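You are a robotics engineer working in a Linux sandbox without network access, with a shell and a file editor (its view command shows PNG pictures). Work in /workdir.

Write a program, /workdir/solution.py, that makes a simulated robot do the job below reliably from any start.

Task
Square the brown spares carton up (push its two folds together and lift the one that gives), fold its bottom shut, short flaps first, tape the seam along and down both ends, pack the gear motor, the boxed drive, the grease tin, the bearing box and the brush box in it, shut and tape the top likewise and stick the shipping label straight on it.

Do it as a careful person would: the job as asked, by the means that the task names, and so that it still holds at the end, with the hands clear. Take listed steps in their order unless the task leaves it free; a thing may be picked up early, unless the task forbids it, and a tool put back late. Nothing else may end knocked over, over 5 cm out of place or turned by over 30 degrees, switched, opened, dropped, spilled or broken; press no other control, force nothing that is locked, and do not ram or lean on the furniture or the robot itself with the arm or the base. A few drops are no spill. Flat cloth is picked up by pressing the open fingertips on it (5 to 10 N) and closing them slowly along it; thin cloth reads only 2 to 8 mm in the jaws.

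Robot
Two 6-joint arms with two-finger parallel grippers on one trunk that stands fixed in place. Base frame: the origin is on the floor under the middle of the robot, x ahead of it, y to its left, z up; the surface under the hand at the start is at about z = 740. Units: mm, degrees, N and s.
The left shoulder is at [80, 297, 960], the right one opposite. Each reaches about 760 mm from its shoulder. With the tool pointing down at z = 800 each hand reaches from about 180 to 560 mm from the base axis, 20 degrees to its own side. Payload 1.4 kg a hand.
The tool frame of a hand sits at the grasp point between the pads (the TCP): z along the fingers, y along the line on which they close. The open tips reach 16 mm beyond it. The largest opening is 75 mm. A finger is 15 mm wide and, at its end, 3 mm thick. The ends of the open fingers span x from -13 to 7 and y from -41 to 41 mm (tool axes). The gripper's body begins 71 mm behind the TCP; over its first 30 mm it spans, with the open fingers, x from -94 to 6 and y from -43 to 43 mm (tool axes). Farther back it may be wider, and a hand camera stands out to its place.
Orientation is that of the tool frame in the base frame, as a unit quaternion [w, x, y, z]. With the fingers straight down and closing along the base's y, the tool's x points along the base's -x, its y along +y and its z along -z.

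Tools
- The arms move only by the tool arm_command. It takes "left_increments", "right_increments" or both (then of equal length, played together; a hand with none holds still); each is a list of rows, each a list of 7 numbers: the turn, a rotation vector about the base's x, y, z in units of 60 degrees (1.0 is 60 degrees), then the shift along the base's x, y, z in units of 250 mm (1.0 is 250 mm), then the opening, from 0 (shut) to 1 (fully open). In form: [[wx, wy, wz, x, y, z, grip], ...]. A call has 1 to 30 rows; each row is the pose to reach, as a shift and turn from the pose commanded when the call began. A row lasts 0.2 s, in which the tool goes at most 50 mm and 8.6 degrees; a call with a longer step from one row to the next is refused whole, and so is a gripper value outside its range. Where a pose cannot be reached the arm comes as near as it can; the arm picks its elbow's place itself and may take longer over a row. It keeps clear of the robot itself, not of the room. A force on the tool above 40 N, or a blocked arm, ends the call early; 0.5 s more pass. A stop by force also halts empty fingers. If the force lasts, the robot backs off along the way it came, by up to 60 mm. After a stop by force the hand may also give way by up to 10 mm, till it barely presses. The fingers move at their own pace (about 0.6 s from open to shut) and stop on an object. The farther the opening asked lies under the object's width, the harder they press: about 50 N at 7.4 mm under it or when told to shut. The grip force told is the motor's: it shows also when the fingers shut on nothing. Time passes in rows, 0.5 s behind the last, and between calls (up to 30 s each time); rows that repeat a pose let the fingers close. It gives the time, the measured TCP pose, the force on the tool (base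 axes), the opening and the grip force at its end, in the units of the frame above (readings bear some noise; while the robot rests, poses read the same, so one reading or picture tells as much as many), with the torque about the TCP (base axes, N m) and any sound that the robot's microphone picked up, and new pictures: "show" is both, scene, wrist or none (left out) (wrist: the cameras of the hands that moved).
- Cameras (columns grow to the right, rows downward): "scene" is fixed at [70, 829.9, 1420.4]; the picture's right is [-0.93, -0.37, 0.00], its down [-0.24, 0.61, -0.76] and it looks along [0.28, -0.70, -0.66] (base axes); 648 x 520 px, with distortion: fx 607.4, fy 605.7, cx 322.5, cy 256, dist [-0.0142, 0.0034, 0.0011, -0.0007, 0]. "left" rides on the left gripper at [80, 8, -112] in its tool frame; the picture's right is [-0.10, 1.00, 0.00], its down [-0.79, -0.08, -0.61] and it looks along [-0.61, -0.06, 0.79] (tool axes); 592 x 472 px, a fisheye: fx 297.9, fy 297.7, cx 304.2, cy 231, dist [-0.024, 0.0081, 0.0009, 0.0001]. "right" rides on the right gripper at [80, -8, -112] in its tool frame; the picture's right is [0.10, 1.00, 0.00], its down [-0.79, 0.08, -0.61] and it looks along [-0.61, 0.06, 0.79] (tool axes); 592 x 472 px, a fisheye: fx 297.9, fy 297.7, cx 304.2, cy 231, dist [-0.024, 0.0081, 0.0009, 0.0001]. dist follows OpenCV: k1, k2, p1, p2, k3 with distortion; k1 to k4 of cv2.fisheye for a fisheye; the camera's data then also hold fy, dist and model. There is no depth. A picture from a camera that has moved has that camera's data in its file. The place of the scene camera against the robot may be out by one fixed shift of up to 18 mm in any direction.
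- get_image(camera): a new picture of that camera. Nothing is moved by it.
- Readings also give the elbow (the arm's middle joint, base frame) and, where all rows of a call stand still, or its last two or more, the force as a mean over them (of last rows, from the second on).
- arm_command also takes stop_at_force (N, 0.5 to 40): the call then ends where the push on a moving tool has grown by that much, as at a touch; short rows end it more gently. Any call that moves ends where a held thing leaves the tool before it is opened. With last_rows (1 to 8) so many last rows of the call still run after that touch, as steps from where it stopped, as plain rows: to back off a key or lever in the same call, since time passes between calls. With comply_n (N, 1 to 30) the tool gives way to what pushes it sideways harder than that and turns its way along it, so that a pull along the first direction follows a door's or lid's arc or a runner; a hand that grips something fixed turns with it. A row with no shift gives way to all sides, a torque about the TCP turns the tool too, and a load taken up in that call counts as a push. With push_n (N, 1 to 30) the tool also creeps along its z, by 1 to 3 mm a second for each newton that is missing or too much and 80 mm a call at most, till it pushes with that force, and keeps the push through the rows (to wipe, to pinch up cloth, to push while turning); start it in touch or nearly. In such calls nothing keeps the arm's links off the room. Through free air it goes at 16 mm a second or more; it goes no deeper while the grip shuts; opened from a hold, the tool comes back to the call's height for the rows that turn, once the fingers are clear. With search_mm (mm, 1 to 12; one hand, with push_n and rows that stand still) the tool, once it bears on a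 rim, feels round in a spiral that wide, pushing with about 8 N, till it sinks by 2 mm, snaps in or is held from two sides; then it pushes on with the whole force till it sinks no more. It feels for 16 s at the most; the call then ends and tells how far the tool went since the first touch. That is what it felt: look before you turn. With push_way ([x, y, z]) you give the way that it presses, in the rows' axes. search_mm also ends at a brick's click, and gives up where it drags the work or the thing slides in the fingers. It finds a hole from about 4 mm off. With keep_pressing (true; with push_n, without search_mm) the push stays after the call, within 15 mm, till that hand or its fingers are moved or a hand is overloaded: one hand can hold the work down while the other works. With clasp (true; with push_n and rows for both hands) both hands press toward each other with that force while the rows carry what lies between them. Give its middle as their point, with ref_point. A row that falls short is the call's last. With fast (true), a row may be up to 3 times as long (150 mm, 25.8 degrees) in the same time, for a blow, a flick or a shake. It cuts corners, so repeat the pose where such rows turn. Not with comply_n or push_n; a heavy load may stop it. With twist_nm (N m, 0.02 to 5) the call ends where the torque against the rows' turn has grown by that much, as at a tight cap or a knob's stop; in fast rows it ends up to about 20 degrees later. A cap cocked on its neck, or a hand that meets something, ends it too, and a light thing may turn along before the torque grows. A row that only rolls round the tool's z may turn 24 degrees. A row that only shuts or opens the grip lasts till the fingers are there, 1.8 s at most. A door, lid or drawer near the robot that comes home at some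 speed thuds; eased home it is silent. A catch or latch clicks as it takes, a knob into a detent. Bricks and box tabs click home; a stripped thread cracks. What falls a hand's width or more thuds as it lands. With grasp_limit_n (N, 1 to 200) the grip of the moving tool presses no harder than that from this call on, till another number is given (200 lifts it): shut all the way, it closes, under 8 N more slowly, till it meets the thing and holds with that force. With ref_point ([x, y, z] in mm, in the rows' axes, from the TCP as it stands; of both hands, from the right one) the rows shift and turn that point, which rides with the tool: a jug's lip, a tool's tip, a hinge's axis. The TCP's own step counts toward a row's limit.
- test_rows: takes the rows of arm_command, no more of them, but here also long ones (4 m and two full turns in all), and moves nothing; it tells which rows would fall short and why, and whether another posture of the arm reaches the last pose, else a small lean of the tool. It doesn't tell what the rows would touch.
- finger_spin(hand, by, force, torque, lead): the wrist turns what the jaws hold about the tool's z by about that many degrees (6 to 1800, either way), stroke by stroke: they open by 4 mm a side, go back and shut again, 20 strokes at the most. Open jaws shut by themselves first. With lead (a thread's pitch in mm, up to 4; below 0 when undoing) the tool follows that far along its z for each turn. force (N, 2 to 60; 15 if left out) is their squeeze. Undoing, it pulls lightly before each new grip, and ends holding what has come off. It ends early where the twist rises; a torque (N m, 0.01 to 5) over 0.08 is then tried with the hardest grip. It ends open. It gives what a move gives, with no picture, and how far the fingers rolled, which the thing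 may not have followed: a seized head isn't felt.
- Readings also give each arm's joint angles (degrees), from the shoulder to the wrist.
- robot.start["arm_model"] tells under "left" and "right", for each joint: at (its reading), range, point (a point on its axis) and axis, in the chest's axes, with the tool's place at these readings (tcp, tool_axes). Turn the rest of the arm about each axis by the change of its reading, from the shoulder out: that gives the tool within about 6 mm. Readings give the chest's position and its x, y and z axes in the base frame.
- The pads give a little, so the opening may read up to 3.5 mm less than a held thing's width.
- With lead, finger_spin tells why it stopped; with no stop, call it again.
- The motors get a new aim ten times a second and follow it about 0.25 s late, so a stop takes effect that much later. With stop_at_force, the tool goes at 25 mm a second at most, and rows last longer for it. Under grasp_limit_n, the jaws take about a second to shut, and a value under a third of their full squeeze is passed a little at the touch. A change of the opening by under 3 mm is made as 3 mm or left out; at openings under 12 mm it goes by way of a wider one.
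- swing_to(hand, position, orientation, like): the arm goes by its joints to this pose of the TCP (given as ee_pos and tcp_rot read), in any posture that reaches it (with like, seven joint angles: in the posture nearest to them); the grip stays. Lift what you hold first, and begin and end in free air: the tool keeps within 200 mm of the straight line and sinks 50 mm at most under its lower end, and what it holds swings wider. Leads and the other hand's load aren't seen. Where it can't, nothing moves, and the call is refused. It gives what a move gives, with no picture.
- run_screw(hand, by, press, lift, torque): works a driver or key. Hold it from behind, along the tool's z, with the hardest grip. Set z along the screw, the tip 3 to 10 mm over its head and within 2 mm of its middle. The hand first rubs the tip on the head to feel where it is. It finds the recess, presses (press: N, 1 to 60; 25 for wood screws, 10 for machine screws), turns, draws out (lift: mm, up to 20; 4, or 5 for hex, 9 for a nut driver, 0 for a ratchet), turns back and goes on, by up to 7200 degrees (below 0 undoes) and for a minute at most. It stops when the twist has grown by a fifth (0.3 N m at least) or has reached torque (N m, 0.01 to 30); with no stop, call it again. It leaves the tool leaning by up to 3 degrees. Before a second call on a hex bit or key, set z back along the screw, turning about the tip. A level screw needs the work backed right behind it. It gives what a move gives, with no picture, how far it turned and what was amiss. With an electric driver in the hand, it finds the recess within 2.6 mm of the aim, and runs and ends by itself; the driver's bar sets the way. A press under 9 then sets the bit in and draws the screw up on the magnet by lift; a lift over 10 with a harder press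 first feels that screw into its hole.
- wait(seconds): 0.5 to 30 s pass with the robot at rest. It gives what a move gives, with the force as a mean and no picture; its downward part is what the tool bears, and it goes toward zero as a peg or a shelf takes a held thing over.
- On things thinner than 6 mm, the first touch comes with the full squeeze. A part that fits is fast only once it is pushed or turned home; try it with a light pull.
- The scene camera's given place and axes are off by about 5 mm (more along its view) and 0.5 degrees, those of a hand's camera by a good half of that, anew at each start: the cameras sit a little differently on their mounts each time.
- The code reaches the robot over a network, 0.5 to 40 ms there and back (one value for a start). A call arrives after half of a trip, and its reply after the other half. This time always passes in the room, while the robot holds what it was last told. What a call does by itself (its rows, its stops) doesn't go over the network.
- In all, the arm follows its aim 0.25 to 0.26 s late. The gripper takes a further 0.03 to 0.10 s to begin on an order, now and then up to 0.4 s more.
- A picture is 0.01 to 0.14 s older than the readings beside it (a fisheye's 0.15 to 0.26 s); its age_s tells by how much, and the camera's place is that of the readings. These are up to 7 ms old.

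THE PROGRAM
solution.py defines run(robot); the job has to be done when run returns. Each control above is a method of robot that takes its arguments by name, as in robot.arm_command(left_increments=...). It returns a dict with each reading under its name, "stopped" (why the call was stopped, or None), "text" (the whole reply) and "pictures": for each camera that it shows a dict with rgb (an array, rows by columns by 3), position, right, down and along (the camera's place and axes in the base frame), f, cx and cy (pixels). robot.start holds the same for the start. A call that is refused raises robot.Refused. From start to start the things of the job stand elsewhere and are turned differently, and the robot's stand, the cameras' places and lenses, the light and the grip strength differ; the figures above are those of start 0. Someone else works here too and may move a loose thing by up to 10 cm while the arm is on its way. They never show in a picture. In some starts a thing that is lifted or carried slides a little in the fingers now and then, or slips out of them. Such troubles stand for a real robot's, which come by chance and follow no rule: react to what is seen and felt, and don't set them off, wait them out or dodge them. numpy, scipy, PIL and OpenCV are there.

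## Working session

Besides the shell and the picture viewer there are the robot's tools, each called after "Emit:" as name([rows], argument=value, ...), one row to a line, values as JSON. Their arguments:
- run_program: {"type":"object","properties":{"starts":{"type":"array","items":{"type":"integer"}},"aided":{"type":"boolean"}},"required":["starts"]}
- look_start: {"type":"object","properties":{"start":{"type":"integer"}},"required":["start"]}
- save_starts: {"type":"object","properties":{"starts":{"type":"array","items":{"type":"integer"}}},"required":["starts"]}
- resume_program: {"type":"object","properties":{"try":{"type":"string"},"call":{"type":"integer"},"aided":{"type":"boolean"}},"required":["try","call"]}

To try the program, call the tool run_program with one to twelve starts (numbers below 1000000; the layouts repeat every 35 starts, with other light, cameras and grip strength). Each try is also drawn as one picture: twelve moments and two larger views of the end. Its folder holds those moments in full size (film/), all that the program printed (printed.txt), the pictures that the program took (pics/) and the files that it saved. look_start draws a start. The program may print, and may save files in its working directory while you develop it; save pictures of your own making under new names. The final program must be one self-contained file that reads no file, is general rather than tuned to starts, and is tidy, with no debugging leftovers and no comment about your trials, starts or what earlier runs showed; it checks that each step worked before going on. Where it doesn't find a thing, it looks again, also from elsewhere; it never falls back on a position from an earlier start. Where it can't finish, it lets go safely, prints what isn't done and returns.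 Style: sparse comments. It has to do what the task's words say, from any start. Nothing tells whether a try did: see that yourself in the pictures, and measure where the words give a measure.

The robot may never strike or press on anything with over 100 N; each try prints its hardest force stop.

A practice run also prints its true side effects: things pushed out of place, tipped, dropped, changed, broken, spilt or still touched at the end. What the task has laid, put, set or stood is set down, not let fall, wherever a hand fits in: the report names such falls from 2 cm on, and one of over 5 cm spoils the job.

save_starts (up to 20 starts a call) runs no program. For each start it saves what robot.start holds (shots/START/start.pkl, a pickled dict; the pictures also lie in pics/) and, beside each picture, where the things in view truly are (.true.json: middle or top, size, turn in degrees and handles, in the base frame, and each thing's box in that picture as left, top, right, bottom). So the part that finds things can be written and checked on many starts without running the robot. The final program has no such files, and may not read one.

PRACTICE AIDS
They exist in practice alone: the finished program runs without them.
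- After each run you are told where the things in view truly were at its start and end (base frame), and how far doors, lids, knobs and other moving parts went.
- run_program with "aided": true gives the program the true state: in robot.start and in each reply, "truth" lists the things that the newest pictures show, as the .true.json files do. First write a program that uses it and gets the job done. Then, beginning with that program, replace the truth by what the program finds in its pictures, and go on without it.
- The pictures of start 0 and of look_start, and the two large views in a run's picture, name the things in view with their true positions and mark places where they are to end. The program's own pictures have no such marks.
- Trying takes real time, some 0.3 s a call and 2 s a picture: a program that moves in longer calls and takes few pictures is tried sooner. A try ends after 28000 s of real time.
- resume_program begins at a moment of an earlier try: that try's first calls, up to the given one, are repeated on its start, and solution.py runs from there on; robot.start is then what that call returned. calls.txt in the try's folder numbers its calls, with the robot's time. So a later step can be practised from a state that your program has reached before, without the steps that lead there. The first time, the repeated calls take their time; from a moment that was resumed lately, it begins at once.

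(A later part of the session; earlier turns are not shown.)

```bash
cd /workdir; ls; ls src dev data; wc -l src/*.py; cat src/mk.py
```

```text
__pycache__
data
dev
pics
runs
shots
solution.py
src
start0
data:
corners.json
survey0.pkl
survey1.pkl
survey10.pkl
survey11.pkl
survey12.pkl
survey2.pkl
survey3.pkl
survey4.pkl
survey6.pkl
survey7.pkl
survey8.pkl
survey9.pkl

dev:
L.py
camerr.py
cart.py
dry.py
dryall.sh
drypatch.py
e1.py
e10.py
e11.py
e12.py
e13.py
e14.py
e15.py
e16.py
e17.py
e18.py
e19.py
e2.py
e20.py
e21.py
e22.py
e23.py
e24.py
e3.py
e4.py
e5.py
e6.py
e7.py
e8.py
e9.py
flip.py
fold.py
geo.py
gunlib.py
kin.py
lay.py
lib0.py
mk.sh
mont.py
opt.py
optl.py
ortho.py
plan.py
pr.sh
rect.py
resume.py
rs.py
s1.py
s10.py
s11.py
s12.py
s13.py
s14.py
s2.py
s3.py
s4.py
s5.py
s6.py
s7.py
s8.py
s9.py
sh.py
shape.py
sil.py
sq.py
survey.py
t1.py
top.py
trk.py
vt.py
x1.py
x2.py

src:
arms.py
core.py
dev.py
eyes.py
job.py
mk.py
world.py
  185 src/arms.py
  220 src/core.py
  138 src/dev.py
  311 src/eyes.py
  821 src/job.py
   11 src/mk.py
  138 src/world.py
 1824 total
#!/usr/bin/env python3
# mk.py [-r RUN STEP] [-l LAST] [-w] [extra.py]: builds the practice solution.py
import sys,glob,pickle,base64,os,py_compile
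os.chdir('/workdir/src'); a=sys.argv[1:]; res=''; last=99
if '-r' in a:
    i=a.index('-r'); d=sorted(glob.glob('/workdir/runs/%s*'%a[i+1]))[0]; m=[m for m in pickle.load(open(d+'/log.pkl','rb'))['marks'] if m[0]==int(a[i+2])][0]
    res=base64.b64encode(m[2]).decode(); print(d.split('/')[-1],'call',[l.split()[0] for l in open(d+'/calls.txt') if l.split()[0].isdigit() and abs(float(l.split()[1])-m[1])<.06][-1])
if '-l' in a: last=int(a[a.index('-l')+1])
fs=[f for f in ('core.py','arms.py','world.py','eyes.py','job.py','dev.py') if os.path.exists(f)]+[f for f in a if f.endswith('.py')]
open('/workdir/solution.py','w').write(''.join(open(f).read() for f in fs)+'\nRESUME=%r\nLAST=%d\nWATCH=%r\n'%(res,last,'-w' in a))
py_compile.compile('/workdir/solution.py',doraise=True)
```

```bash
cd /workdir/src; cat core.py arms.py
```

```text
"""Set up the brown spares carton, tape its bottom, pack it, tape its top and label it."""
import re
from copy import copy
from itertools import product

import cv2
import numpy as np
from scipy.spatial.transform import Rotation

X, Y, Z = EYE = np.eye(3)
HANDS = ('left', 'right')
SIDE = {'left': 1, 'right': -1}
OTHER = {'left': 'right', 'right': 'left'}
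TABLE = 740.0
TIP = 16.0
LIMITS = np.array([[-148, 173], [-88, 118], [2, 175], [-88, 88], [2, 178], [-118, 118]], float)
STIFFNESS = np.array([80, 80, 80, 10, 10, 10.0])  # N m per radian


class Failed(Exception):
    """A step did not work."""


# Geometry. Most of these functions take whole batches.

def vec(*a):
    return np.stack(np.broadcast_arrays(*a), -1).astype(float)


def dot(a, b):
    return (a * b).sum(-1)


def norm(a):
    return np.sqrt(dot(a, a))


def unit(a):
    return a / np.maximum(norm(a), 1e-9)[..., None]


def sin(deg):
    return np.sin(np.radians(deg))


def cos(deg):
    return np.cos(np.radians(deg))


def heading(deg):
    return vec(cos(deg), sin(deg), 0)


def azimuth(a):
    return np.degrees(np.arctan2(a[..., 1], a[..., 0]))


def wrap(deg, period=360):
    return (deg + period / 2) % period - period / 2


def rot(axis, deg):
    w = unit(axis) * np.radians(deg)[..., None]
    return Rotation.from_rotvec(w.reshape(-1, 3)).as_matrix().reshape(*w.shape, 3)


def turn_between(A, B):
    """The rotation vector, in degrees, that takes A to B."""
    return Rotation.from_matrix(B @ np.swapaxes(A, -1, -2)).as_rotvec(degrees=True)


def apply(R, a):
    return dot(R, np.asarray(a)[..., None, :])


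def frame(z, x):
    """Tool axes with the fingers along z and the camera's side toward x."""
    z = unit(z)
    x = unit(x - dot(x, z)[..., None] * z)
    x, z = np.broadcast_arrays(x, z)
    return np.stack([x, np.cross(z, x), z], -1)


def aimed(az, tilt, roll=0):
    """Fingers leaning from straight down toward az; with no roll the camera is underneath."""
    return rot(Z, az) @ rot(-Y, tilt) @ frame(-Z, -X) @ rot(Z, roll)


def search(score, lo, hi, size=240, rounds=7, first=None):
    """Maximises a batched score within bounds."""
    rng = np.random.default_rng(1)
    lo, hi = np.asarray(lo, float), np.asarray(hi, float)
    x = rng.uniform(lo, hi, (3 * size, len(lo)))
    if first is not None:
        x = np.vstack([first, x])
    s = score(x)
    for k in range(rounds):
        best = np.argsort(-s)[:size // 12]
        step = (hi - lo) * .1 * .04 ** (k / rounds)
        new = np.clip(x[rng.choice(best, size)] + step * rng.normal(size=(size, len(lo))), lo, hi)
        x, s = np.vstack([x[best], new]), np.concatenate([s[best], score(new)])
    return x[np.argmax(s)], s.max()


# The arms' kinematics and shape.

def joints_for(hand, p, R):
    """Joint angles for a tool pose, and the degrees left to the nearest stop (below 0: out of reach)."""
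    s, x, z = SIDE[hand], R[..., 0], R[..., 2]
    w = p - 166.3 * z - 44 * x - vec(60, 300 * s, 960)
    az = azimuth(w)
    e = heading(az)
    pitch = wrap(np.degrees(np.arctan2(dot(z, e), z[..., 2])) - 135) + 135
    r, h = dot(w, e) - 20 - 74 * sin(pitch), w[..., 2] - 74 * cos(pitch)
    c = (r * r + h * h - 264 ** 2 - 252.25 ** 2) / (2 * 264 * 252.25)
    bend = np.degrees(np.arccos(np.clip(c, -1, 1)))
    q2 = np.degrees(np.arctan2(r, h) - np.arctan2(252.25 * sin(bend), 264 + 252.25 * cos(bend)))
    out = np.degrees(np.arcsin(np.clip(dot(z, heading(az + 90)), -1, 1)))
    x0 = cos(pitch)[..., None] * e - sin(pitch)[..., None] * Z
    roll = np.degrees(np.arctan2(dot(x, np.cross(z, x0)), dot(x, x0)))
    q = vec(-s * az, q2, bend + 13.76, pitch - q2 - bend - 13.76, 90 + s * out, -s * roll)
    room = np.minimum(q - LIMITS[:, 0], LIMITS[:, 1] - q).min(-1)
    return q, np.minimum(room, (bend - 10) / 2) - 100 * np.maximum(c - 1, 0)


def chain(hand, q):
    """Tool pose, and the six joints' points and axes, at the joint angles q."""
    s = SIDE[hand]
    q1, q2, q3, q4, q5, q6 = np.moveaxis(q, -1, 0)[..., None]
    e, n = heading(-s * q1[..., 0]), heading(90 - s * q1[..., 0])

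    def way(t):
        return sin(t) * e + cos(t) * Z

    pitch = q2 + q3 + q4
    base = vec(60, 300 * s, 960) + 0 * e
    shoulder = base + 20 * e
    elbow = shoulder + 264 * way(q2)
    wrist = elbow + 252.25 * way(q2 + q3 - 13.76)
    w, x0 = wrist + 74 * way(pitch), way(pitch + 90)
    z = sin(q5) * way(pitch) - s * cos(q5) * n
    R = frame(z, cos(q6) * x0 - s * sin(q6) * np.cross(z, x0))
    points = np.stack([base, shoulder, elbow, wrist, w, w], -2)
    return w + 44 * R[..., 0] + 166.3 * z, R, points, np.stack([-s * Z + 0 * e, n, n, n, -s * x0, -s * z], -2)


def pressing(hand, p, R, *loads):
    """The pose to command so that the soft arm rests at (p, R) while it exerts the loads (force, point)."""
    q, room = joints_for(hand, p, R)
    if room < -5:
        return p, R
    points, axes = chain(hand, q)[2:]
    torque = sum(dot(axes, np.cross(at - points, force)) for force, at in loads) / 1000
    return chain(hand, q + np.degrees(torque / STIFFNESS))[:2]


PALM = np.array([(x, y, -77, 12) for x in (-84, -57, -30, -3) for y in (-33, -11, 11, 33)]
                + [(-44, 0, z, 31) for z in (-110, -140, -170)] + [(-80, 0, -96, 15), (91, -8, -124, 22), (91, 8, -124, 22)]
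                + [(x, 0, -122, 12) for x in (0, 22, 44, 66)], float)
FINGER = np.array([(x, r, z, r) for z, r, xs in ((14, 2, (-6, 5)), (2, 3.5, (-17, -7, 4)), (-12, 6, (-28, -14, 1)),
                                                 (-28, 8, (-42, -22, -1)), (-48, 11, (-80, -55, -30, -4))) for x in xs], float)


def hand_balls(opening, fingers=True):
    """The gripper as balls (x, y, z, radius) in the tool's axes."""
    one = FINGER + (0, opening / 2, 0, 0)
    return np.vstack([one, one * (1, -1, 1, 1), PALM]) if fingers else PALM


def arm_balls(hand, q, balls):
    """Centres and radii of the given balls, which ride on the tool, and of those of the arm."""
    p, R, at, axes = chain(hand, q)
    up = -SIDE[hand] * axes[..., 4, :]
    shoulder, elbow, wrist, w = (at[..., k, :] for k in (1, 2, 3, 4))
    links = [(w + t * up, 31) for t in (15, -15, -45, -70)] + [(wrist + t * axes[..., 3, :], 33) for t in (-15, 15)]
    links += [(wrist + t * (elbow - wrist), 37) for t in np.linspace(.15, 1, 6)]
    links += [(elbow + t * (shoulder - elbow), 42) for t in (.2, .4, .6)]
    centres = np.concatenate([p[..., None, :] + balls[:, :3] @ np.swapaxes(R, -1, -2), np.stack([c for c, _ in links], -2)], -2)
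    return centres, np.concatenate([balls[:, 3], [r for _, r in links]])


def block(centre, az, size):
    """An upright box on the table, as middle, axes and half sizes."""
    return vec(centre[0], centre[1], TABLE + size[2] / 2), rot(Z, az), np.array(size) / 2


def gaps(centres, radii, boxes):
    """The distance from each ball to the nearest box."""
    flat = centres.reshape(-1, 3).astype(np.float32)
    least = np.full(len(flat), 999, np.float32)
    for middle, axes, half in boxes:
        d = np.abs(np.float32(axes.T) @ flat.T - np.float32(middle @ axes)[:, None]) - np.float32(half)[:, None]
        least = np.minimum(least, np.sqrt((np.maximum(d, 0) ** 2).sum(0)) + np.minimum(d.max(0), 0))
    return least.reshape(centres.shape[:-1]) - radii


def link_box(a, b, r):
    return (a + b) / 2, frame(b - a, X if abs(unit(b - a)[0]) < .9 else Y), vec(r, r, norm(b - a) / 2 + r / 2)


def arm_boxes(hand, p, R, opening):
    at, axes = chain(hand, joints_for(hand, p, R)[0])[2:]
    up = -SIDE[hand] * axes[4]
    parts = [((x, s * (opening / 2 + y), z), (dx, y, dz)) for s in (1, -1)
             for x, y, z, dx, dz in ((-5, 3.5, 7, 12, 9), (-15, 7, -12, 22, 10), (-40, 13, -46, 47, 24))]
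    parts += [((-44, 0, -78), (51, 45, 10)), ((-44, 0, -140), (30, 30, 56)), ((46, 0, -124), (62, 24, 18))]
    return [(p + R @ vec(*c), R, vec(*half)) for c, half in parts] + [
        link_box(at[4] + 15 * up, at[4] - 74 * up, 34), link_box(at[2], at[3], 36), link_box(at[1], at[2], 40)]


TOP = (vec(400, 0, TABLE - 200), EYE, vec(1500, 1500, 200))
TRUNK = [(vec(60, 300 * s, 850), EYE, vec(50, 50, 115)) for s in (1, -1)] + [
    (vec(-80, 0, 1100), EYE, vec(55, 50, 400)), (vec(0, 0, 750), EYE, vec(162, 460, 112))]


def ease(hand, p, R, balls, boxes, joints=True):
    """How well poses can be taken: the least of the joints' room in degrees and the clearance in millimetres."""
    q, room = joints_for(hand, p, R)
    clear = gaps(*arm_balls(hand, q, balls), boxes).min(-1)
    return np.minimum(room, clear) if joints else clear


CAMERA = {h: vec(80, 8 * SIDE[h], -112) for h in HANDS}


def tipped(point, R, grip=0):
    """The waypoint that puts the fingertips at a point."""
    return point - TIP * R[..., 2], R, grip


def pushing(hand, point, R, force, grip=0):
    return (*pressing(hand, *tipped(point, R)[:2], (force, point)), grip)


def between(A, B, f):
    w = turn_between(A, B)
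    return rot(w, f * norm(w)) @ A


def reachable(hand, p, R, grip):
    q, room = joints_for(hand, p, R)
    return (p, R, grip) if room > 0 else (*chain(hand, np.clip(q, np.maximum(LIMITS[:, 0], (-180, -90, 24, -90, 0, -180)), LIMITS[:, 1]))[:2], grip)


class Arms:
    """Moves the arms through waypoints (place, axes, grip) and keeps their readings."""

    def __init__(self, robot):
        self.robot, self.read = robot, dict(robot.start)
        self.aim = {h: (*self.pose(h), min(1, self.opening(h) / 75)) for h in HANDS}

    def pose(self, hand):
        R = Rotation.from_quat(np.roll(self.read[hand + '_tcp_rot'], -1)).as_matrix()
        return np.array(self.read[hand + '_ee_pos'], float), R

    def tip(self, hand):
        p, R = self.pose(hand)
        return p + TIP * R[:, 2]

    def off(self, hand):
        return norm(self.pose(hand)[0] - self.aim[hand][0])

    def opening(self, hand):
        return self.read[hand + '_opening']

    def ask(self, control, **args):
        reply = getattr(self.robot, control)(**args)
        self.read.update(reply)
        return reply

    def picture(self, hand):
        shot = self.ask('get_image', camera=hand)['pictures'][hand]
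        return dict(shot, hand=hand, poses={h: (*self.pose(h), self.opening(h)) for h in HANDS})

    def rows(self, ways, speed, turn):
        rows = {h: [self.aim[h]] for h in ways}
        for i in range(max(map(len, ways.values()))):
            legs = {h: (rows[h][-1], reachable(h, *way[min(i, len(way) - 1)])) for h, way in ways.items()}
            need = max(max(norm(b[0] - a[0]) / speed, norm(turn_between(a[1], b[1])) / turn) for a, b in legs.values())
            n = max(1, int(np.ceil(need * 5 - 1e-6)))
            for h, (a, b) in legs.items():
                rows[h] += [(a[0] + (b[0] - a[0]) * k / n, between(a[1], b[1], k / n), b[2]) for k in range(1, n + 1)]
        return {h: r[1:] for h, r in rows.items()}

    def move(self, ways, speed=120, turn=35, hold=0, **options):
        """Plays a list of waypoints for each named hand."""
        rows = {h: r + r[-1:] * hold for h, r in self.rows(ways, speed, turn).items()}
        for i in range(0, len(next(iter(rows.values()))), 30):
            args = {h + '_increments': [[*map(float, turn_between(self.aim[h][1], R) / 60), *map(float, (p - self.aim[h][0]) / 250), float(grip)]
                                        for p, R, grip in r[i:i + 30]] for h, r in rows.items()}
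            reply = self.ask('arm_command', **args, **options)
            short = [h for h in rows if any(key.startswith(h + ' hand out of reach') for key in reply)]
            for h, r in rows.items():
                self.aim[h] = r[i:i + 30][-1]
                if reply['stopped'] or h in short:
                    self.aim[h] = (*self.pose(h), self.aim[h][2])
            lost = re.search(r'row (\d+) \((\w+) hand\): the held thing left', reply['stopped'] or '')
            if lost and self.aim[lost[2]][2] > 0:  # open jaws hold nothing that could be lost
                return self.move({h: r[i + int(lost[1]) - 1:] for h, r in rows.items()}, speed, turn, **options)
            if reply['stopped'] or short:
                raise Failed(reply['stopped'] or 'the %s hand fell short' % short[0])

    def both(self, pairs, **how):
        return self.move(dict(zip(HANDS, zip(*pairs))), **how)

    def lag(self, hand, most):
        """By how much the joints trail their command, as far as a force of `most` explains it."""
        q = joints_for(hand, *self.pose(hand))[0]
        lag = joints_for(hand, *self.aim[hand][:2])[0] - q
        points, axes = chain(hand, q)[2:]
        give = np.cross(axes, self.tip(hand) - points) / 1000 / STIFFNESS[:, None]
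        force = np.linalg.lstsq(give, np.radians(lag), rcond=None)[0]
        return lag * min(1, most / max(norm(force), 1e-6))

    def track(self, goals, within=4, tries=3, most=16, speed=60):
        """Takes hands to waypoints against a load, leading each by what it lags. Tells how far off they stay."""
        for _ in range(tries):
            self.move({h: [(*chain(h, joints_for(h, p, R)[0] + self.lag(h, most))[:2], grip)] for h, (p, R, grip) in goals.items()}, speed=speed)
            off = max(norm(self.tip(h) - p - TIP * R[:, 2]) for h, (p, R, _) in goals.items())
            if off < within:
                break
        return off

    def grip(self, hand, grip, hold=2, **options):
        self.move({hand: [(*self.aim[hand][:2], grip)]}, hold=hold, **options)
        return self.opening(hand)

    def shift(self, hand, by, **how):
        p, R, grip = self.aim[hand]
        self.move({hand: [(p + by, R, grip)]}, **how)

    def route(self, hand, goal, balls, boxes):
        """Joint angles along a clear way to the goal."""
        a, b = joints_for(hand, *self.aim[hand][:2])[0], joints_for(hand, *goal[:2])[0]
        t = np.linspace(0, 1, 25)
        bumps = np.stack([np.interp(t, (0, .2, .8, 1), y) for y in ((0, 1, 0, 0), (0, 0, 1, 0))], 1)

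        def joints(x):
            return a + t[:, None] * (b - a) + bumps @ x.reshape(-1, 2, 6)

        ends = gaps(*arm_balls(hand, np.stack([a, b]), balls), boxes).min(-1) - 2
        wanted = np.minimum(35, np.minimum(ends[0] + 120 * t, ends[1] + 120 * (1 - t)))

        def lack(q):
            stops = np.minimum(q - LIMITS[:, 0], LIMITS[:, 1] - q).min(-1)
            room = np.minimum(stops, q[..., 2] - 24)
            clear = gaps(*arm_balls(hand, q, balls), boxes).min(-1)
            return np.maximum(np.maximum(wanted - clear, 4 * (min(3, room[0, 0], room[0, -1]) - room)), 0).max(-1)

        def score(x):
            q = joints(x)
            return -lack(q) - .03 * norm(np.diff(q, axis=1) * (3, 3, 3, 1.5, 1.5, .7)).sum(-1)

        x = np.zeros(12)
        if lack(joints(x))[0] > 3:
            span = np.tile((25, 45, 45, 40, 30, 40), 2)
            x = search(score, -span, span, size=96, rounds=8, first=x)[0]
            if lack(joints(x))[0] > 25:
                raise Failed('no clear way for the %s hand' % hand)
        return joints(x)[0]

    def travel(self, goals, boxes, loads=None, speed=220):
        """Takes hands through free air to their waypoints, together where they stay well apart."""
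        ways = {}
        for hand, goal in goals.items():
            other = OTHER[hand]
            p, R, grip = goals[other] if other in ways else self.aim[other]
            balls = hand_balls(75 * max(goal[2], self.aim[hand][2]))
            balls = np.vstack([balls, loads[hand]]) if loads and hand in loads else balls
            q = self.route(hand, goal, balls, [TOP] + TRUNK + boxes + arm_boxes(other, p, R, 75 * grip))
            ways[hand] = q, balls
        if len(ways) == 2:
            (a, ra), (b, rb) = (arm_balls(h, *ways[h]) for h in HANDS)
            if (norm(a[:, :, None] - b[:, None]) - ra[:, None] - rb).min() > 40:
                return self.follow({h: w[0] for h, w in ways.items()}, goals, speed)
        for hand, (q, _) in ways.items():
            self.follow({hand: q}, goals, speed)

    def follow(self, joints, goals, speed):
        t = np.linspace(0, 24, 241)
        poses = {h: chain(h, np.stack([np.interp(t, range(25), j) for j in q.T], 1))[:2] for h, q in joints.items()}
        time = np.max([np.maximum(norm(np.diff(p, axis=0)) / speed, norm(turn_between(R[:-1], R[1:])) / 39) for p, R in poses.values()], 0)
        time = np.concatenate([[0], np.cumsum(time)])
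        at = np.searchsorted(time, np.linspace(0, time[-1], int(time[-1] * 5) + 2)[1:-1])
        self.move({h: [(p[i], R[i], goals[h][2]) for i in at] + [goals[h]] for h, (p, R) in poses.items()}, speed=245, turn=42)

    def viewpoint(self, hand, target, boxes, az, tilt, far, other=None, grip=0):
        """A waypoint whose camera sees the target from about that direction and distance."""
        p, R, g = other or self.aim[OTHER[hand]]
        boxes = [TOP] + TRUNK + boxes + arm_boxes(OTHER[hand], p, R, 75 * g)
        now = joints_for(hand, *self.aim[hand][:2])[0]

        def poses(x):
            V = aimed(az + x[:, 0], tilt + x[:, 1], x[:, 2])
            R = V @ rot(Y, 19)
            return target - (far + x[:, 3:]) * V[..., 2] - apply(R, CAMERA[hand]), R

        def score(x):
            q, room = joints_for(hand, *poses(x))
            clear = gaps(*arm_balls(hand, q, hand_balls(75 * grip)), boxes).min(-1)
            cost = .1 * np.abs(x[:, 0]) + .3 * np.abs(x[:, 1]) + .05 * np.abs(x[:, 3]) + .05 * np.abs(q - now).max(-1)
            return 3 * np.minimum(np.minimum(room - 5, clear - 35), 0) - cost

        p, R = poses(search(score, (-60, -20, -180, -100), (60, 20, 180, 100), size=120)[0][None])
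        return p[0], R[0], grip
```

```bash
cd /workdir/src; cat world.py
```

```text
# The things of the job. Sizes are given along their own direction, across it, and upward.

GOODS = ('gear motor', 'boxed drive', 'grease tin', 'bearing box', 'brush box')
SIZES = {'gear motor': (92, 40, 40), 'boxed drive': (85, 50, 32), 'grease tin': (50, 50, 40), 'bearing box': (42, 42, 28),
         'brush box': (56, 36, 22), 'label feeder': (118, 120, 75), 'flat carton': (261, 392, 13), 'tube': (261, 237, 167),
         'lying carton': (185, 167, 237)}
GUN_PARTS = (((-92, -17, 29), (61, 14, 15)), ((30, 9, 29), (60, 54, 29)), ((117, -33, 29), (37, 30, 29)))
LABEL, LABEL_ASIDE = vec(114, 76, 0), 33.0
HALF = vec(118.5, 83.5, 0)
FLAP = 80.0
STANDING, UPRIGHT, FLOOR = 921.5, 841.0, 747.0
# Where each of the goods is to lie, from the carton's middle: away from the robot, and to its left.
SLOTS = dict(zip(GOODS, ((42, -58), (38, 58), (-36, -74), (-36, 72), (-34, 0))))
LEANS = np.arange(-25, 66, 5.0)
SQUEEZE = dict(zip(GOODS, (30, 16, 22, 14, 12)))


def drum(centre, radius, height):
    return [(centre, (radius * .983, radius * .263, height / 2), turn) for turn in range(0, 180, 30)]


OUTLINES = {'gear motor': [((-19.5, 0, 20), (26.5, 19.5, 19.5), 0), ((21, 0, 20), (14, 19.5, 19.5), 0), ((40.5, 0, 20), (5.5, 5, 5), 0)],
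            'grease tin': drum((0, 0, 20), 25, 40),
            'tape gun': [((-93, -17, 29), (60, 11, 13), 0)] + drum((37, 8, 29), 53, 48),
            'label feeder': [((-26, 0, 75), (57, 38, .2), 0)],
            'flat carton': [((0, 0, 10), (132, 196.5, .4), 0)]}


class Thing:
    def __init__(self, name, centre, az, base=TABLE):
        self.name, self.centre, self.az = name, vec(centre[0], centre[1], base), az

    def at(self, u, v=0, z=0):
        return self.centre + apply(rot(Z, self.az), vec(u, v, z))

    def boxes(self):
        if self.name == 'tape gun':
            return [(self.at(*c), rot(Z, self.az), vec(*half)) for c, half in GUN_PARTS]
        label = [(self.at(-26, 0, 75), rot(Z, self.az), LABEL / 2 + Z)] if self.name == 'label feeder' else []
        size = vec(*SIZES[self.name])
        return [(self.at(0, 0, size[2] / 2), rot(Z, self.az), size / 2)] + label

    def outline(self):
        """The boxes that make up what a camera sees of the thing."""
        if self.name not in OUTLINES:
            return self.boxes()
        return [(self.at(*c), rot(Z, self.az + turn), vec(*half)) for c, half, turn in OUTLINES[self.name]]

    def varied(self, x):
        thing = copy(self)
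        thing.centre, thing.az = self.centre + vec(*x[:2], 0), self.az + x[2]
        return thing


class Carton(Thing):
    """The carton on end. Its direction is that of the seam; even flaps are the short ones, and 90 degrees is shut."""

    def __init__(self, centre, az, hinge, flaps=(0, 0, 0, 0)):
        super().__init__('carton', centre, az)
        self.hinge, self.flaps, self.shear = hinge, np.array(flaps, float), 0.0

    def out(self, k):
        return heading(self.az + 90 * k)

    def facing(self, way):
        return max(range(4), key=lambda k: self.out(k) @ way)

    def crease(self, k):
        return self.centre + (HALF[k % 2] - 1.8) * self.out(k) + (self.hinge - TABLE - 3.8 * (1 - k % 2)) * Z

    def boxes(self, thick=1.8):
        """Walls and flaps; what they are made thicker by is added outside."""
        boxes = []
        for k in range(4):
            R, top, width = rot(Z, self.az + 90 * k + self.shear * (1 - k % 2)), self.crease(k), HALF[1 - k % 2]
            top = self.centre + rot(Z, self.shear * (k % 2)) @ (top - self.centre)
            F = R @ rot(-Y, self.flaps[k])
            boxes += [(top - (top[2] - TABLE) / 2 * Z + (thick - 1.8) * R[:, 0], R, vec(thick, width, (top[2] - TABLE) / 2)),
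                      (top + F @ vec(thick - 1.8, 0, FLAP / 2), F, vec(thick, width - 5, FLAP / 2))]
        return boxes

    def varied(self, x):
        carton = super().varied(x)
        carton.shear, carton.flaps = self.shear + x[3], self.flaps + x[4:]
        return carton

    def outline(self):
        bottom = [(self.at(0, 0, 4), rot(Z, self.az), vec(117, 82, 3))] if self.hinge == UPRIGHT else []
        return self.boxes() + bottom


class Lying(Thing):
    """The carton on its side with an open end toward the robot: the tube on a long wall, or the taped one on a short wall."""
    shear = 0.0

    def outline(self):
        length, _, height = SIZES[self.name]
        erect = Carton((0, 0), *((90, STANDING) if self.name == 'tube' else (0, UPRIGHT)))
        erect.shear = self.shear
        A = rot(Z, self.az) @ rot(-Y, 90)
        return [(self.at(length / 2, 0, height / 2 * cos(self.shear)) + A @ (c - TABLE * Z), A @ R, half) for c, R, half in erect.outline()]

    def varied(self, x):
        thing = super().varied(x)
        thing.shear = self.shear + x[3]
        return thing


# Squaring, in the flat carton's axes. A hand chooses its lean and its place along the fold: these are the least, the most and the best.
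FOLD_CHOICE = (-5, -30), (40, 20), (8, -5)


def stopping(angle, lean, start):
    """The shut left fingertips and their axes, which give way to the rising wall."""
    return start, rot(-X, np.interp(angle, (12, 65), (12, 32))) @ aimed(0, lean)


def lifting(angle, lean, start):
    """The middle between the open right fingertips, and their axes. One pad is on the rising fold, the other tip over the top wall."""
    aside, depth = np.interp(angle, (74, 90, 112, 136), (0, 6, 13, 24)), np.interp(angle, (30, 88), (0, 5))
    R = rot(X, 16.0 + 0 * angle) @ aimed(0, lean)
    return start + vec(0, 162 * (cos(2) - cos(angle)) - aside, 162 * (sin(angle) - sin(2)) - depth) + 35 * R[..., 1], R


def fold_poses(hand, x):
    if hand == 'left':
        return tipped(*stopping(vec(2, 90, 90), x[:, :1], vec(x[:, 1:], vec(206, 204, 170), 3)))[:2]
    return tipped(*lifting(vec(2, 45, 90), x[:, :1], vec(x[:, 1:], vec(-212, -198, -198), 3)))[:2]


# The tape gun: where it is held, its roller and its centre of mass, and its shape as balls.
HANDLE, ROLLER, GUN_MASS = vec(-55, -17, 20), vec(141, -50, 29), vec(20, -10, 29)
GUN_WEIGHT, ROLLER_RADIUS = 3.8, 13.0
GUN_BALLS = np.array([(x, -17, 29, 17) for x in range(-138, -30, 26)] + [(37 + 26 * cos(a), 8 + 26 * sin(a), 29, 29) for a in range(0, 360, 45)]
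                     + [(x, y, z, 14) for x, y in ((95, -18), (95, -45), (118, -22), (141, -50), (141, -14)) for z in (14, 44)], float)
WORKING_GRIP = aimed(180, 0)
```

```bash
cd /workdir/src; sed -n 1,330p job.py
```

```text
class Job:
    def __init__(self, robot):
        self.arms = Arms(robot)
        self.things, self.corner, self.packed, self.gun_home = {}, None, [], None

    @property
    def carton(self):
        return self.things['carton']

    def boxes(self, *skip):
        rear = block(self.corner + vec(720, 700, 0), 0, (400, 2000, 240))
        return [rear] + [box for name, thing in self.things.items() if name not in skip for box in thing.boxes()]

    def travel(self, skip=(), loads=None, **goals):
        self.arms.travel(goals, self.boxes(*skip), loads)

    def best(self, hand, poses, lo, hi, opening=0, skip=(), cost=None, enough=15, extra=(), load=None):
        """The choice within bounds for which a run of poses is easiest to take."""
        boxes = TRUNK + self.boxes(*skip) + list(extra)
        balls = hand_balls(opening) if load is None else np.vstack([hand_balls(opening), load])

        def score(x):
            return np.minimum(ease(hand, *poses(x), balls, boxes).min(-1), enough) - (cost(x) if cost else 0)

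        x = search(score, lo, hi, size=120)[0]
        return x, ease(hand, *poses(x[None]), balls, boxes).min()

    # Looking

    def views(self, *hands):
        return [View(self.arms.picture(h)) for h in hands]

    def survey(self):
        views = []
        for az, r, z, tilt in ((0, 110, 1135, 10), (20, 170, 1150, 18), (-14, 200, 1155, 20), (5, 270, 1130, 28), (-30, 150, 1140, 15)):
            goals = {}
            for h in HANDS:
                R = aimed(az * SIDE[h], tilt)
                goals[h] = vec(60, 300 * SIDE[h], z) + r * heading(az * SIDE[h]) - R @ CAMERA[h], R, 0
            self.arms.travel(goals, [])
            views += self.views(*HANDS)
            if len(views) > 4:
                self.corner, self.things = find_all(views)
                if len(self.things) == len(LOOKS):
                    return
        raise Failed('not found: ' + ', '.join(name for name in ('carton', *LOOKS)[:1] + tuple(LOOKS)[1:] if name not in self.things))

    def look(self, target, far=340, tilt=38, swing=0):
        """Views of a point from both sides."""
        goals = {}
        for h in HANDS:
            az = azimuth(target - vec(100, 400 * SIDE[h], 0)) + swing * SIDE[h]
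            goals[h] = self.arms.viewpoint(h, target, self.boxes(), az, tilt, far, goals.get(OTHER[h]))
        self.travel(**goals)
        return self.views(*HANDS)

    def others(self, name):
        return [box for other, thing in self.things.items() if other != name for box in thing.boxes()]

    def update_carton(self, views):
        fit = fit_carton(views, self.carton, self.others('carton'))
        if fit:
            self.things['carton'] = fit.as_read()
        return fit

    def see_carton(self):
        c = self.carton
        target = c.at(0, 0, c.hinge - TABLE) if c.name == 'carton' else c.at(-35, 0, .7 * SIZES[c.name][2])
        for far, tilt, swing in ((400 if c.name == 'lying carton' else 340, 38, 0), (430, 28, 25), (400, 45, -20)):
            fit = self.update_carton(self.look(target, far, tilt, swing))
            if fit:
                return fit
        raise Failed('the carton is not as it should be')

    def spot(self, name, views, within=130):
        """Brings the place of a loose thing up to date. Tells whether it was seen."""
        old = self.things[name]
        fit = find(views, name, self.others(name), norm(GRID - old.centre) < within, old)
        if fit:
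            new = self.things[name] = fit.as_read()
            new.az = old.az + wrap(new.az - old.az, LOOKS[name][2])
        return bool(fit)

    def find_again(self, name):
        for k, (far, tilt, swing) in enumerate(((300, 20, 0), (380, 30, 35), (380, 25, -35))):
            if self.spot(name, self.look(self.things[name].centre, far, tilt, swing), 150 + 200 * k):
                return
        raise Failed('the %s is not to be found' % name)

    def work_place(self):
        """The spot nearest the middle of both arms' reach where the carton can be turned."""
        boxes = self.boxes('carton') + (self.gun_home.boxes() if self.gun_home else [])

        def score(x):
            p = vec(x[:, 0], x[:, 1], TABLE + 10)
            return np.minimum(gaps(p, 165, boxes), 0) + 3 * np.minimum(on_table(p, self.corner) - 105, 0) - .3 * norm(x - (385, 0))

        return vec(*search(score, (300, -150), (600, 200))[0], TABLE)

    # Squaring

    def slide_flat(self):
        """Drags the flat carton under two fingertips to where both hands have room at its folds."""
        arms, boxes = self.arms, TRUNK + self.boxes('carton')
        rim, share = marked(self.carton.boxes(), edge_marks(self.carton.boxes(), 25)) - self.carton.centre, np.linspace(0, 1, 5)[:, None]
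        rim = rim[rim[:, 2] > 5]

        def score(x):
            flat = self.carton
            centre, A = vec(x[:, :1], x[:, 1:2], TABLE), rot(Z, x[:, 2:3])
            rooms = [ease(h, centre + apply(A, p), A @ R, hand_balls(70 * k), boxes).min(-1)
                     for k, h in enumerate(HANDS) for p, R in [fold_poses(h, x[:, 3 + 2 * k:5 + 2 * k])]]
            swept = (flat.centre + share * (centre - flat.centre))[:, :, None] + rim @ np.swapaxes(rot(Z, share.T * (x[:, 2:3] - flat.az)), -1, -2)
            clear = gaps(swept, 0, boxes[len(TRUNK):]).min(-1)
            rooms += [clear[:, -1], clear.min(1) - clear[:, 0] + 25, on_table(centre[:, 0], self.corner) - 85]
            return -np.maximum(20 - np.array(rooms), 0).sum(0) - np.abs(x - (385, 0, 0, *FOLD_CHOICE[2] * 2)) @ (.05, .02, .15, .2, .1, .2, .1)

        x, room = search(score, (300, -200, -30, *FOLD_CHOICE[0] * 2), (600, 200, 30, *FOLD_CHOICE[1] * 2), size=180, rounds=12)
        goal = Thing('flat carton', x, x[2])
        along = np.clip(400 - (x[0] + self.carton.centre[0]) / 2, -40, 45)
        self.note('slide', x, room, 'from', self.carton.centre[:2], self.carton.az)

        def at(place, up=0, press=0, drag=0):
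            points = [[flat.at(along, 135 * SIDE[h], 10 + up) for flat in (place, self.carton, goal)] for h in HANDS]
            return [pushing(h, p, aimed(place.az - 15 * SIDE[h], 6), drag * unit(end - start) * ramp(norm(end - start), 0, 30) - press * Z) for h, (p, start, end) in zip(HANDS, points)]

        for _ in range(3):
            flat = self.carton
            if norm(flat.centre - goal.centre) < 16 and abs(flat.az - goal.az) < 5:
                return
            self.travel(**dict(zip(HANDS, at(flat, 45))))
            arms.both([at(flat, 10), at(flat, 0, 8)], speed=50)
            arms.both([at(flat, 0, 8, 3), at(goal, 0, 8, 3)], speed=50)
            self.note('dragged', [(arms.tip(h) - goal.centre) @ rot(Z, goal.az) for h in HANDS])
            arms.both([at(goal), at(goal, 45)], speed=60)
            self.things['carton'] = goal
            self.see_carton()

    def square(self):
        """The left fingertips stop one fold. A right pad pushes and lifts the other, and bends the tube well past square."""
        arms, flat = self.arms, self.carton

        def choose(hand, opening):
            def poses(x):
                p, R = fold_poses(hand, x)
                return flat.centre + p @ rot(Z, flat.az).T, rot(Z, flat.az) @ R

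            return self.best(hand, poses, *FOLD_CHOICE[:2], opening, ['carton'], lambda x: np.abs(x - FOLD_CHOICE[2]) @ (.2, .15))

        (x, room), (y, more) = choose('left', 0), choose('right', 70)
        self.note('square', x, room, y, more)
        A, C = vec(x[1], 206, 0), vec(y[1], -208, 0)

        def waypoint(hand, point, R, force):
            turn = rot(Z, flat.az)
            return pushing(hand, flat.at(*point), turn @ R, turn @ force, 70 / 75 * (hand == 'right'))

        def at(angle, push, press=0, stand=10, by=0 * Z):
            way = vec(0, cos(.41 * angle), -sin(.41 * angle))
            return (waypoint('left', *stopping(angle, x[0], A + by), -push * way * Y - stand * Z),
                    waypoint('right', *lifting(angle, y[0], C + by), push * way - press * Z))

        def tips():
            return (np.stack([arms.tip('left'), arms.tip('right') - 35 * arms.pose('right')[1][:, 1]]) - flat.centre) @ rot(Z, flat.az)

        self.travel(**dict(zip(HANDS, at(2, 0, 0, 0, 70 * Z))))
        self.update_carton(self.views(*HANDS))
        flat = self.carton
        arms.both([at(2, 0, 0, 0, 20 * Z)], speed=80)
        arms.both([at(2, 0, 4, 8)], speed=30)
        A, C = tips()
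        self.note('down', A, C)
        C = C + 14 * Y
        arms.move({'right': [at(2, 3, 2)[1]]}, speed=30)
        self.note('near', *tips())
        A, C = tips()
        arms.both([at(2, 6, 2)], speed=30)
        A, C = tips()
        span = norm(A - C)
        self.note('span', span, A, C)
        for stage in ((4, 12), (7, 17), (11, 20), (18, 17), (30, 10), (45, 7), (65, 5), (88, 3.5)):
            arms.both([at(*stage)], speed=50)
            self.note(stage, tips()[0] - A, tips()[1] - C, span - norm(np.subtract(*tips())), describe(merged([dict(truth=arms.ask('get_image', camera='right').get('truth'))]))[-30:] if stage[0] in (4, 7, 11, 45, 88) else '')
        shift = float(np.clip((self.work_place() - flat.at(0, 77)) @ heading(flat.az + 90), -170, -50)) * Y
        arms.both([at(88, 3.5, 0, 0, 10 * Z), at(88, 3.5, 0, 0, 10 * Z + shift), at(90, 3, 9, 0, shift)], speed=70)
        self.things['carton'] = Lying('tube', flat.at(*(77 * Y + shift)), flat.az)
        self.watch('shifted')
        arms.move({'left': [at(90, 0, 0, 0, shift + by)[0] for by in ((0, 30, 25), (-40, 60, 200), (-60, 150, 220))]}, speed=180)
        arms.move({'right': [at(*stage, by=shift)[1] for stage in ((100, 2.5, 8), (112, 1.5, 7), (124, 1, 7), (136, 1, 8))]}, speed=60)
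        self.watch('over')
        arms.ask('wait', seconds=8)
        arms.move({'right': [at(angle, 0, press, by=shift)[1] for angle, press in ((124, 3), (112, 2), (100, 1), (88, 0))]
                   + [at(88, 0, by=shift + vec(0, -25, 60))[1]]}, speed=80)
        self.see_carton()

    def stand_up(self):
        """Tips the lying tube over its far end by its upper long flap, so that its bottom comes up."""
        arms, tube, place = self.arms, self.carton, self.work_place()
        pivots = tube.at(131), place - HALF[1] * X
        stages = np.array([(0, 0, 0, 32), (15, 0, 0, 17), (31, 0, 0, 0), (31, 0, 25, 0), (50, .5, 25, 0), (70, 1, 25, 0),
                           (70, 1, 0, 0), (80, 1, 0, 0), (90, 1, 0, 0), (0, 0, 0, 32)], float)
        depth = vec(*[18] * 9, -32)[:, None]

        def poses(x, s):
            tilt, share, lift, bend = stages.T
            A = rot(Z, tube.az * (1 - share)) @ rot(Y, tilt)
            F = A @ rot(Y, bend)
            p = pivots[0] + share[:, None] * (pivots[1] - pivots[0]) + lift[:, None] * Z + apply(A, vec(-262, x[:, 1:], 165))
            return p + depth * F[..., 0], F @ rot(Z, -s * x[:, :1]) @ frame(X, s * Y)

        options = {h: self.best(h, lambda x: poses(x, SIDE[h]), (0, -25), (55, 25), 60, ['carton'],
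                                lambda x: np.abs(x - (30, 0)) @ (.1, .2)) for h in HANDS}
        hand = max(HANDS, key=lambda h: options[h][1])
        self.note('stand', options)
        p, R = (a[0] for a in poses(options[hand][0][None], SIDE[hand]))
        self.rest(OTHER[hand])
        self.travel(**{hand: (p[9], R[9], .8)})
        arms.move({hand: [(p[0], R[0], .8), (p[0], R[0], .5), (p[1], R[1], .35), (p[2], R[2], .2)]}, speed=70)
        self.pinch(hand)
        arms.move({hand: [(p[k], R[k], 0) for k in (3, 4, 5)]}, speed=80)
        arms.move({hand: [(p[k], R[k], 0) for k in (6, 7, 8)]}, speed=50)
        self.things['carton'] = Carton(place, 90, STANDING)
        arms.grip(hand, .5)
        arms.shift(hand, 35 * Z - 30 * R[8][:, 2])
        self.see_carton()

    def rest(self, *hands):
        goals = {}
        for h in hands:
            goals[h] = vec(290, 290 * SIDE[h], 1040), aimed(-15 * SIDE[h], 25), 0
        self.travel(**goals)

    def turn_carton(self, az):
        """Carries the carton by an upright long flap to the work place, with its seam toward az."""
        arms, c, place = self.arms, self.carton, self.work_place()
        share = np.linspace(0, 1, 7)
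        skew, along = (g.reshape(-1, 1) for g in np.meshgrid(np.arange(-10, 56, 5.0), np.arange(-45, 46, 15.0)))
        boxes, options = TRUNK + self.boxes('carton'), []
        for hand, k, back, by in product(HANDS, (1, 3), (0, 180), wrap(az - c.az, 180) + vec(-180, 0, 180)):
            if abs(by) < 125:
                p = c.centre + share[:, None] * (place - c.centre) + apply(rot(Z, by * share), c.crease(k) - c.centre + 60 * Z + along[..., None] * c.out(0))
                R = aimed(c.az + back + by * share, skew)
                room = np.minimum(ease(hand, p + 12 * Z, R, hand_balls(50), boxes).min(-1), ease(hand, p[:, 0], R[:, 0], PALM, c.boxes()))
                room = np.minimum(room, joints_for(hand, p[:, ::6] + 50 * Z, R[:, ::6])[1].min(-1) + 5)
                score = np.minimum(room, 15) - .08 * np.abs(along[:, 0]) - .02 * abs(by) - .03 * np.abs(skew[:, 0])
                i = score.argmax()
                options.append((score[i], hand, p[i], R[i], c.az + by))
        score, hand, p, R, az = max(options, key=lambda option: option[0])
        self.note('turn', score, hand, az)
        self.rest(OTHER[hand])
        self.travel(**{hand: (p[0] + 50 * Z, R[0], .65)})
        arms.move({hand: [(p[0], R[0], .65)]}, speed=70)
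        self.pinch(hand)
        arms.move({hand: [(a + 14 * Z, b, 0) for a, b in zip(p, R)]}, speed=80, turn=30)
        arms.move({hand: [(p[-1], R[-1], 0)]}, speed=30)
        self.things['carton'] = Carton(place, wrap(az - 45, 180) + 45, c.hinge, c.flaps)
        arms.grip(hand, .5)
        arms.shift(hand, 50 * Z)
        self.see_carton()

    # Folding

    def fork(self, hand, x, inward, up, lean):
        """Open jaws at a hand's flap: the upper fingertip folds it, the lower one centres the carton from outside the wall."""
        c, s = self.carton, SIDE[hand]
        k = c.facing(s * Y)
        S = aimed(azimuth(-c.out(k)), lean, -90 * s)
        R = S @ rot(-Y, x[:, 1:])
        upper = c.crease(k) - inward[:, None] * c.out(k) + up[:, None] * Z + x[:, :1, None] * S[..., 0]
        return upper - TIP * R[..., 2] - 38 * R[..., 1] * np.sign(R[..., 2:, 1]), R

    def fold_pair(self, deep):
        """Folds the flaps to the left and right together, as far as the last of the given stages, and lets go."""
        arms, c = self.arms, self.carton
        splayed = bool(c.flaps[[c.facing(Y), c.facing(-Y)]].min() < -12)
        there = [(-72, 50, 45)] * splayed + [(-30, 50, 45), (0, 48, 45), (28, 47, 45), (48, 42, 45), (54, 20, 42)] + deep
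        stages = np.array(there + deep[-2::-1] + [(52, 15, 38), (40, 50, 42), (5, 80, 42), (-35, 85, 45)], float)
        boxes = TRUNK + self.boxes('carton') + [box for k in range(4) if k % 2 != c.facing(Y) % 2 for box in c.boxes()[2 * k:2 * k + 2]]

        def score(x):
            room = [ease(h, *self.fork(h, x[:, (0, 1 + i)], *stages.T), hand_balls(75), boxes).min(-1) for i, h in enumerate(HANDS)]
            return np.minimum(np.minimum(*room), 14) - np.abs(x - (15, 0, 0)) @ (.08, .08, .08)

        x, room = search(score, (0, -10, -10), (50, 30, 30), size=60, rounds=5)
        self.note('fork', x, room)
        ways = {h: [(p, R, 1) for p, R in zip(*(a[0] for a in self.fork(h, x[None, (0, 1 + i)], *stages.T)))] for i, h in enumerate(HANDS)}
        last = len(there) - 1
        self.travel(**{h: way[0] for h, way in ways.items()})
        arms.move({h: way[1:2] for h, way in ways.items()}, speed=70)
        for k in range(2, last):
            arms.track({h: way[k] for h, way in ways.items()}, tries=1)
        self.note('folded', arms.track({h: way[last] for h, way in ways.items()}, within=2.5, tries=4))
        self.watch('over')
        arms.move({h: way[last + 1:] for h, way in ways.items()}, speed=90)

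    def fold_short(self):
        self.fold_pair([(54, 0, 35), (48, -24, 27), (44, -33, 23) if self.packed else (34, -44, 19)])
        self.carton.flaps[::2] = 88
        self.see_carton()

    def bending(self, hand, stages, lo, hi, best):
        """Poses for pinching the flap on a hand's side, at stages (the flap's angle, the distance from its crease)."""
        c, s = self.carton, SIDE[hand]
        k = c.facing(s * Y)
        angle, up = np.array(stages, float).T
        F = rot(Z, c.az + 90 * k) @ rot(-Y, angle)

        def poses(x):
            return c.crease(k) + apply(F, vec(0, s * x[:, 1:], up)), F @ aimed(-90 * s, x[:, :1])

        x, room = self.best(hand, poses, lo, hi, 30, ['carton'], lambda x: np.abs(x - best) @ (.1, .1))
        self.note('bend', x, room)
        return list(zip(*(a[0] for a in poses(x[None]))))

    def start_long_flap(self):
        """Bends the left long flap over the short ones, while the right hand's open fingers between them hold both down."""
        arms, c = self.arms, self.carton
        k = c.facing(Y)
        bent = Carton(c.centre, c.az, c.hinge, 30 * (np.arange(4) == k)).boxes()

        def poses(x):
            return tipped(c.at(0, 0, c.hinge - TABLE + vec(105, 25, -17)) - x[:, 1:, None] * c.out(k), aimed(azimuth(c.out(k)), x[:, :1]).repeat(3, 1))[:2]

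        x, room = self.best('right', poses, (15, 0), (35, 30), 75, ['carton'], extra=bent[2:4] + bent[6:], enough=30)
        self.note('start', x, room)
        hold = [(p, R, 1) for p, R in zip(*(a[0] for a in poses(x[None])))]
        way = self.bending('left', [(0, 120), (0, 62), (28, 62), (42, 62), (57, 62), (28, 62), (28, 125)], (45, 75), (60, 95), (52, 90))
```

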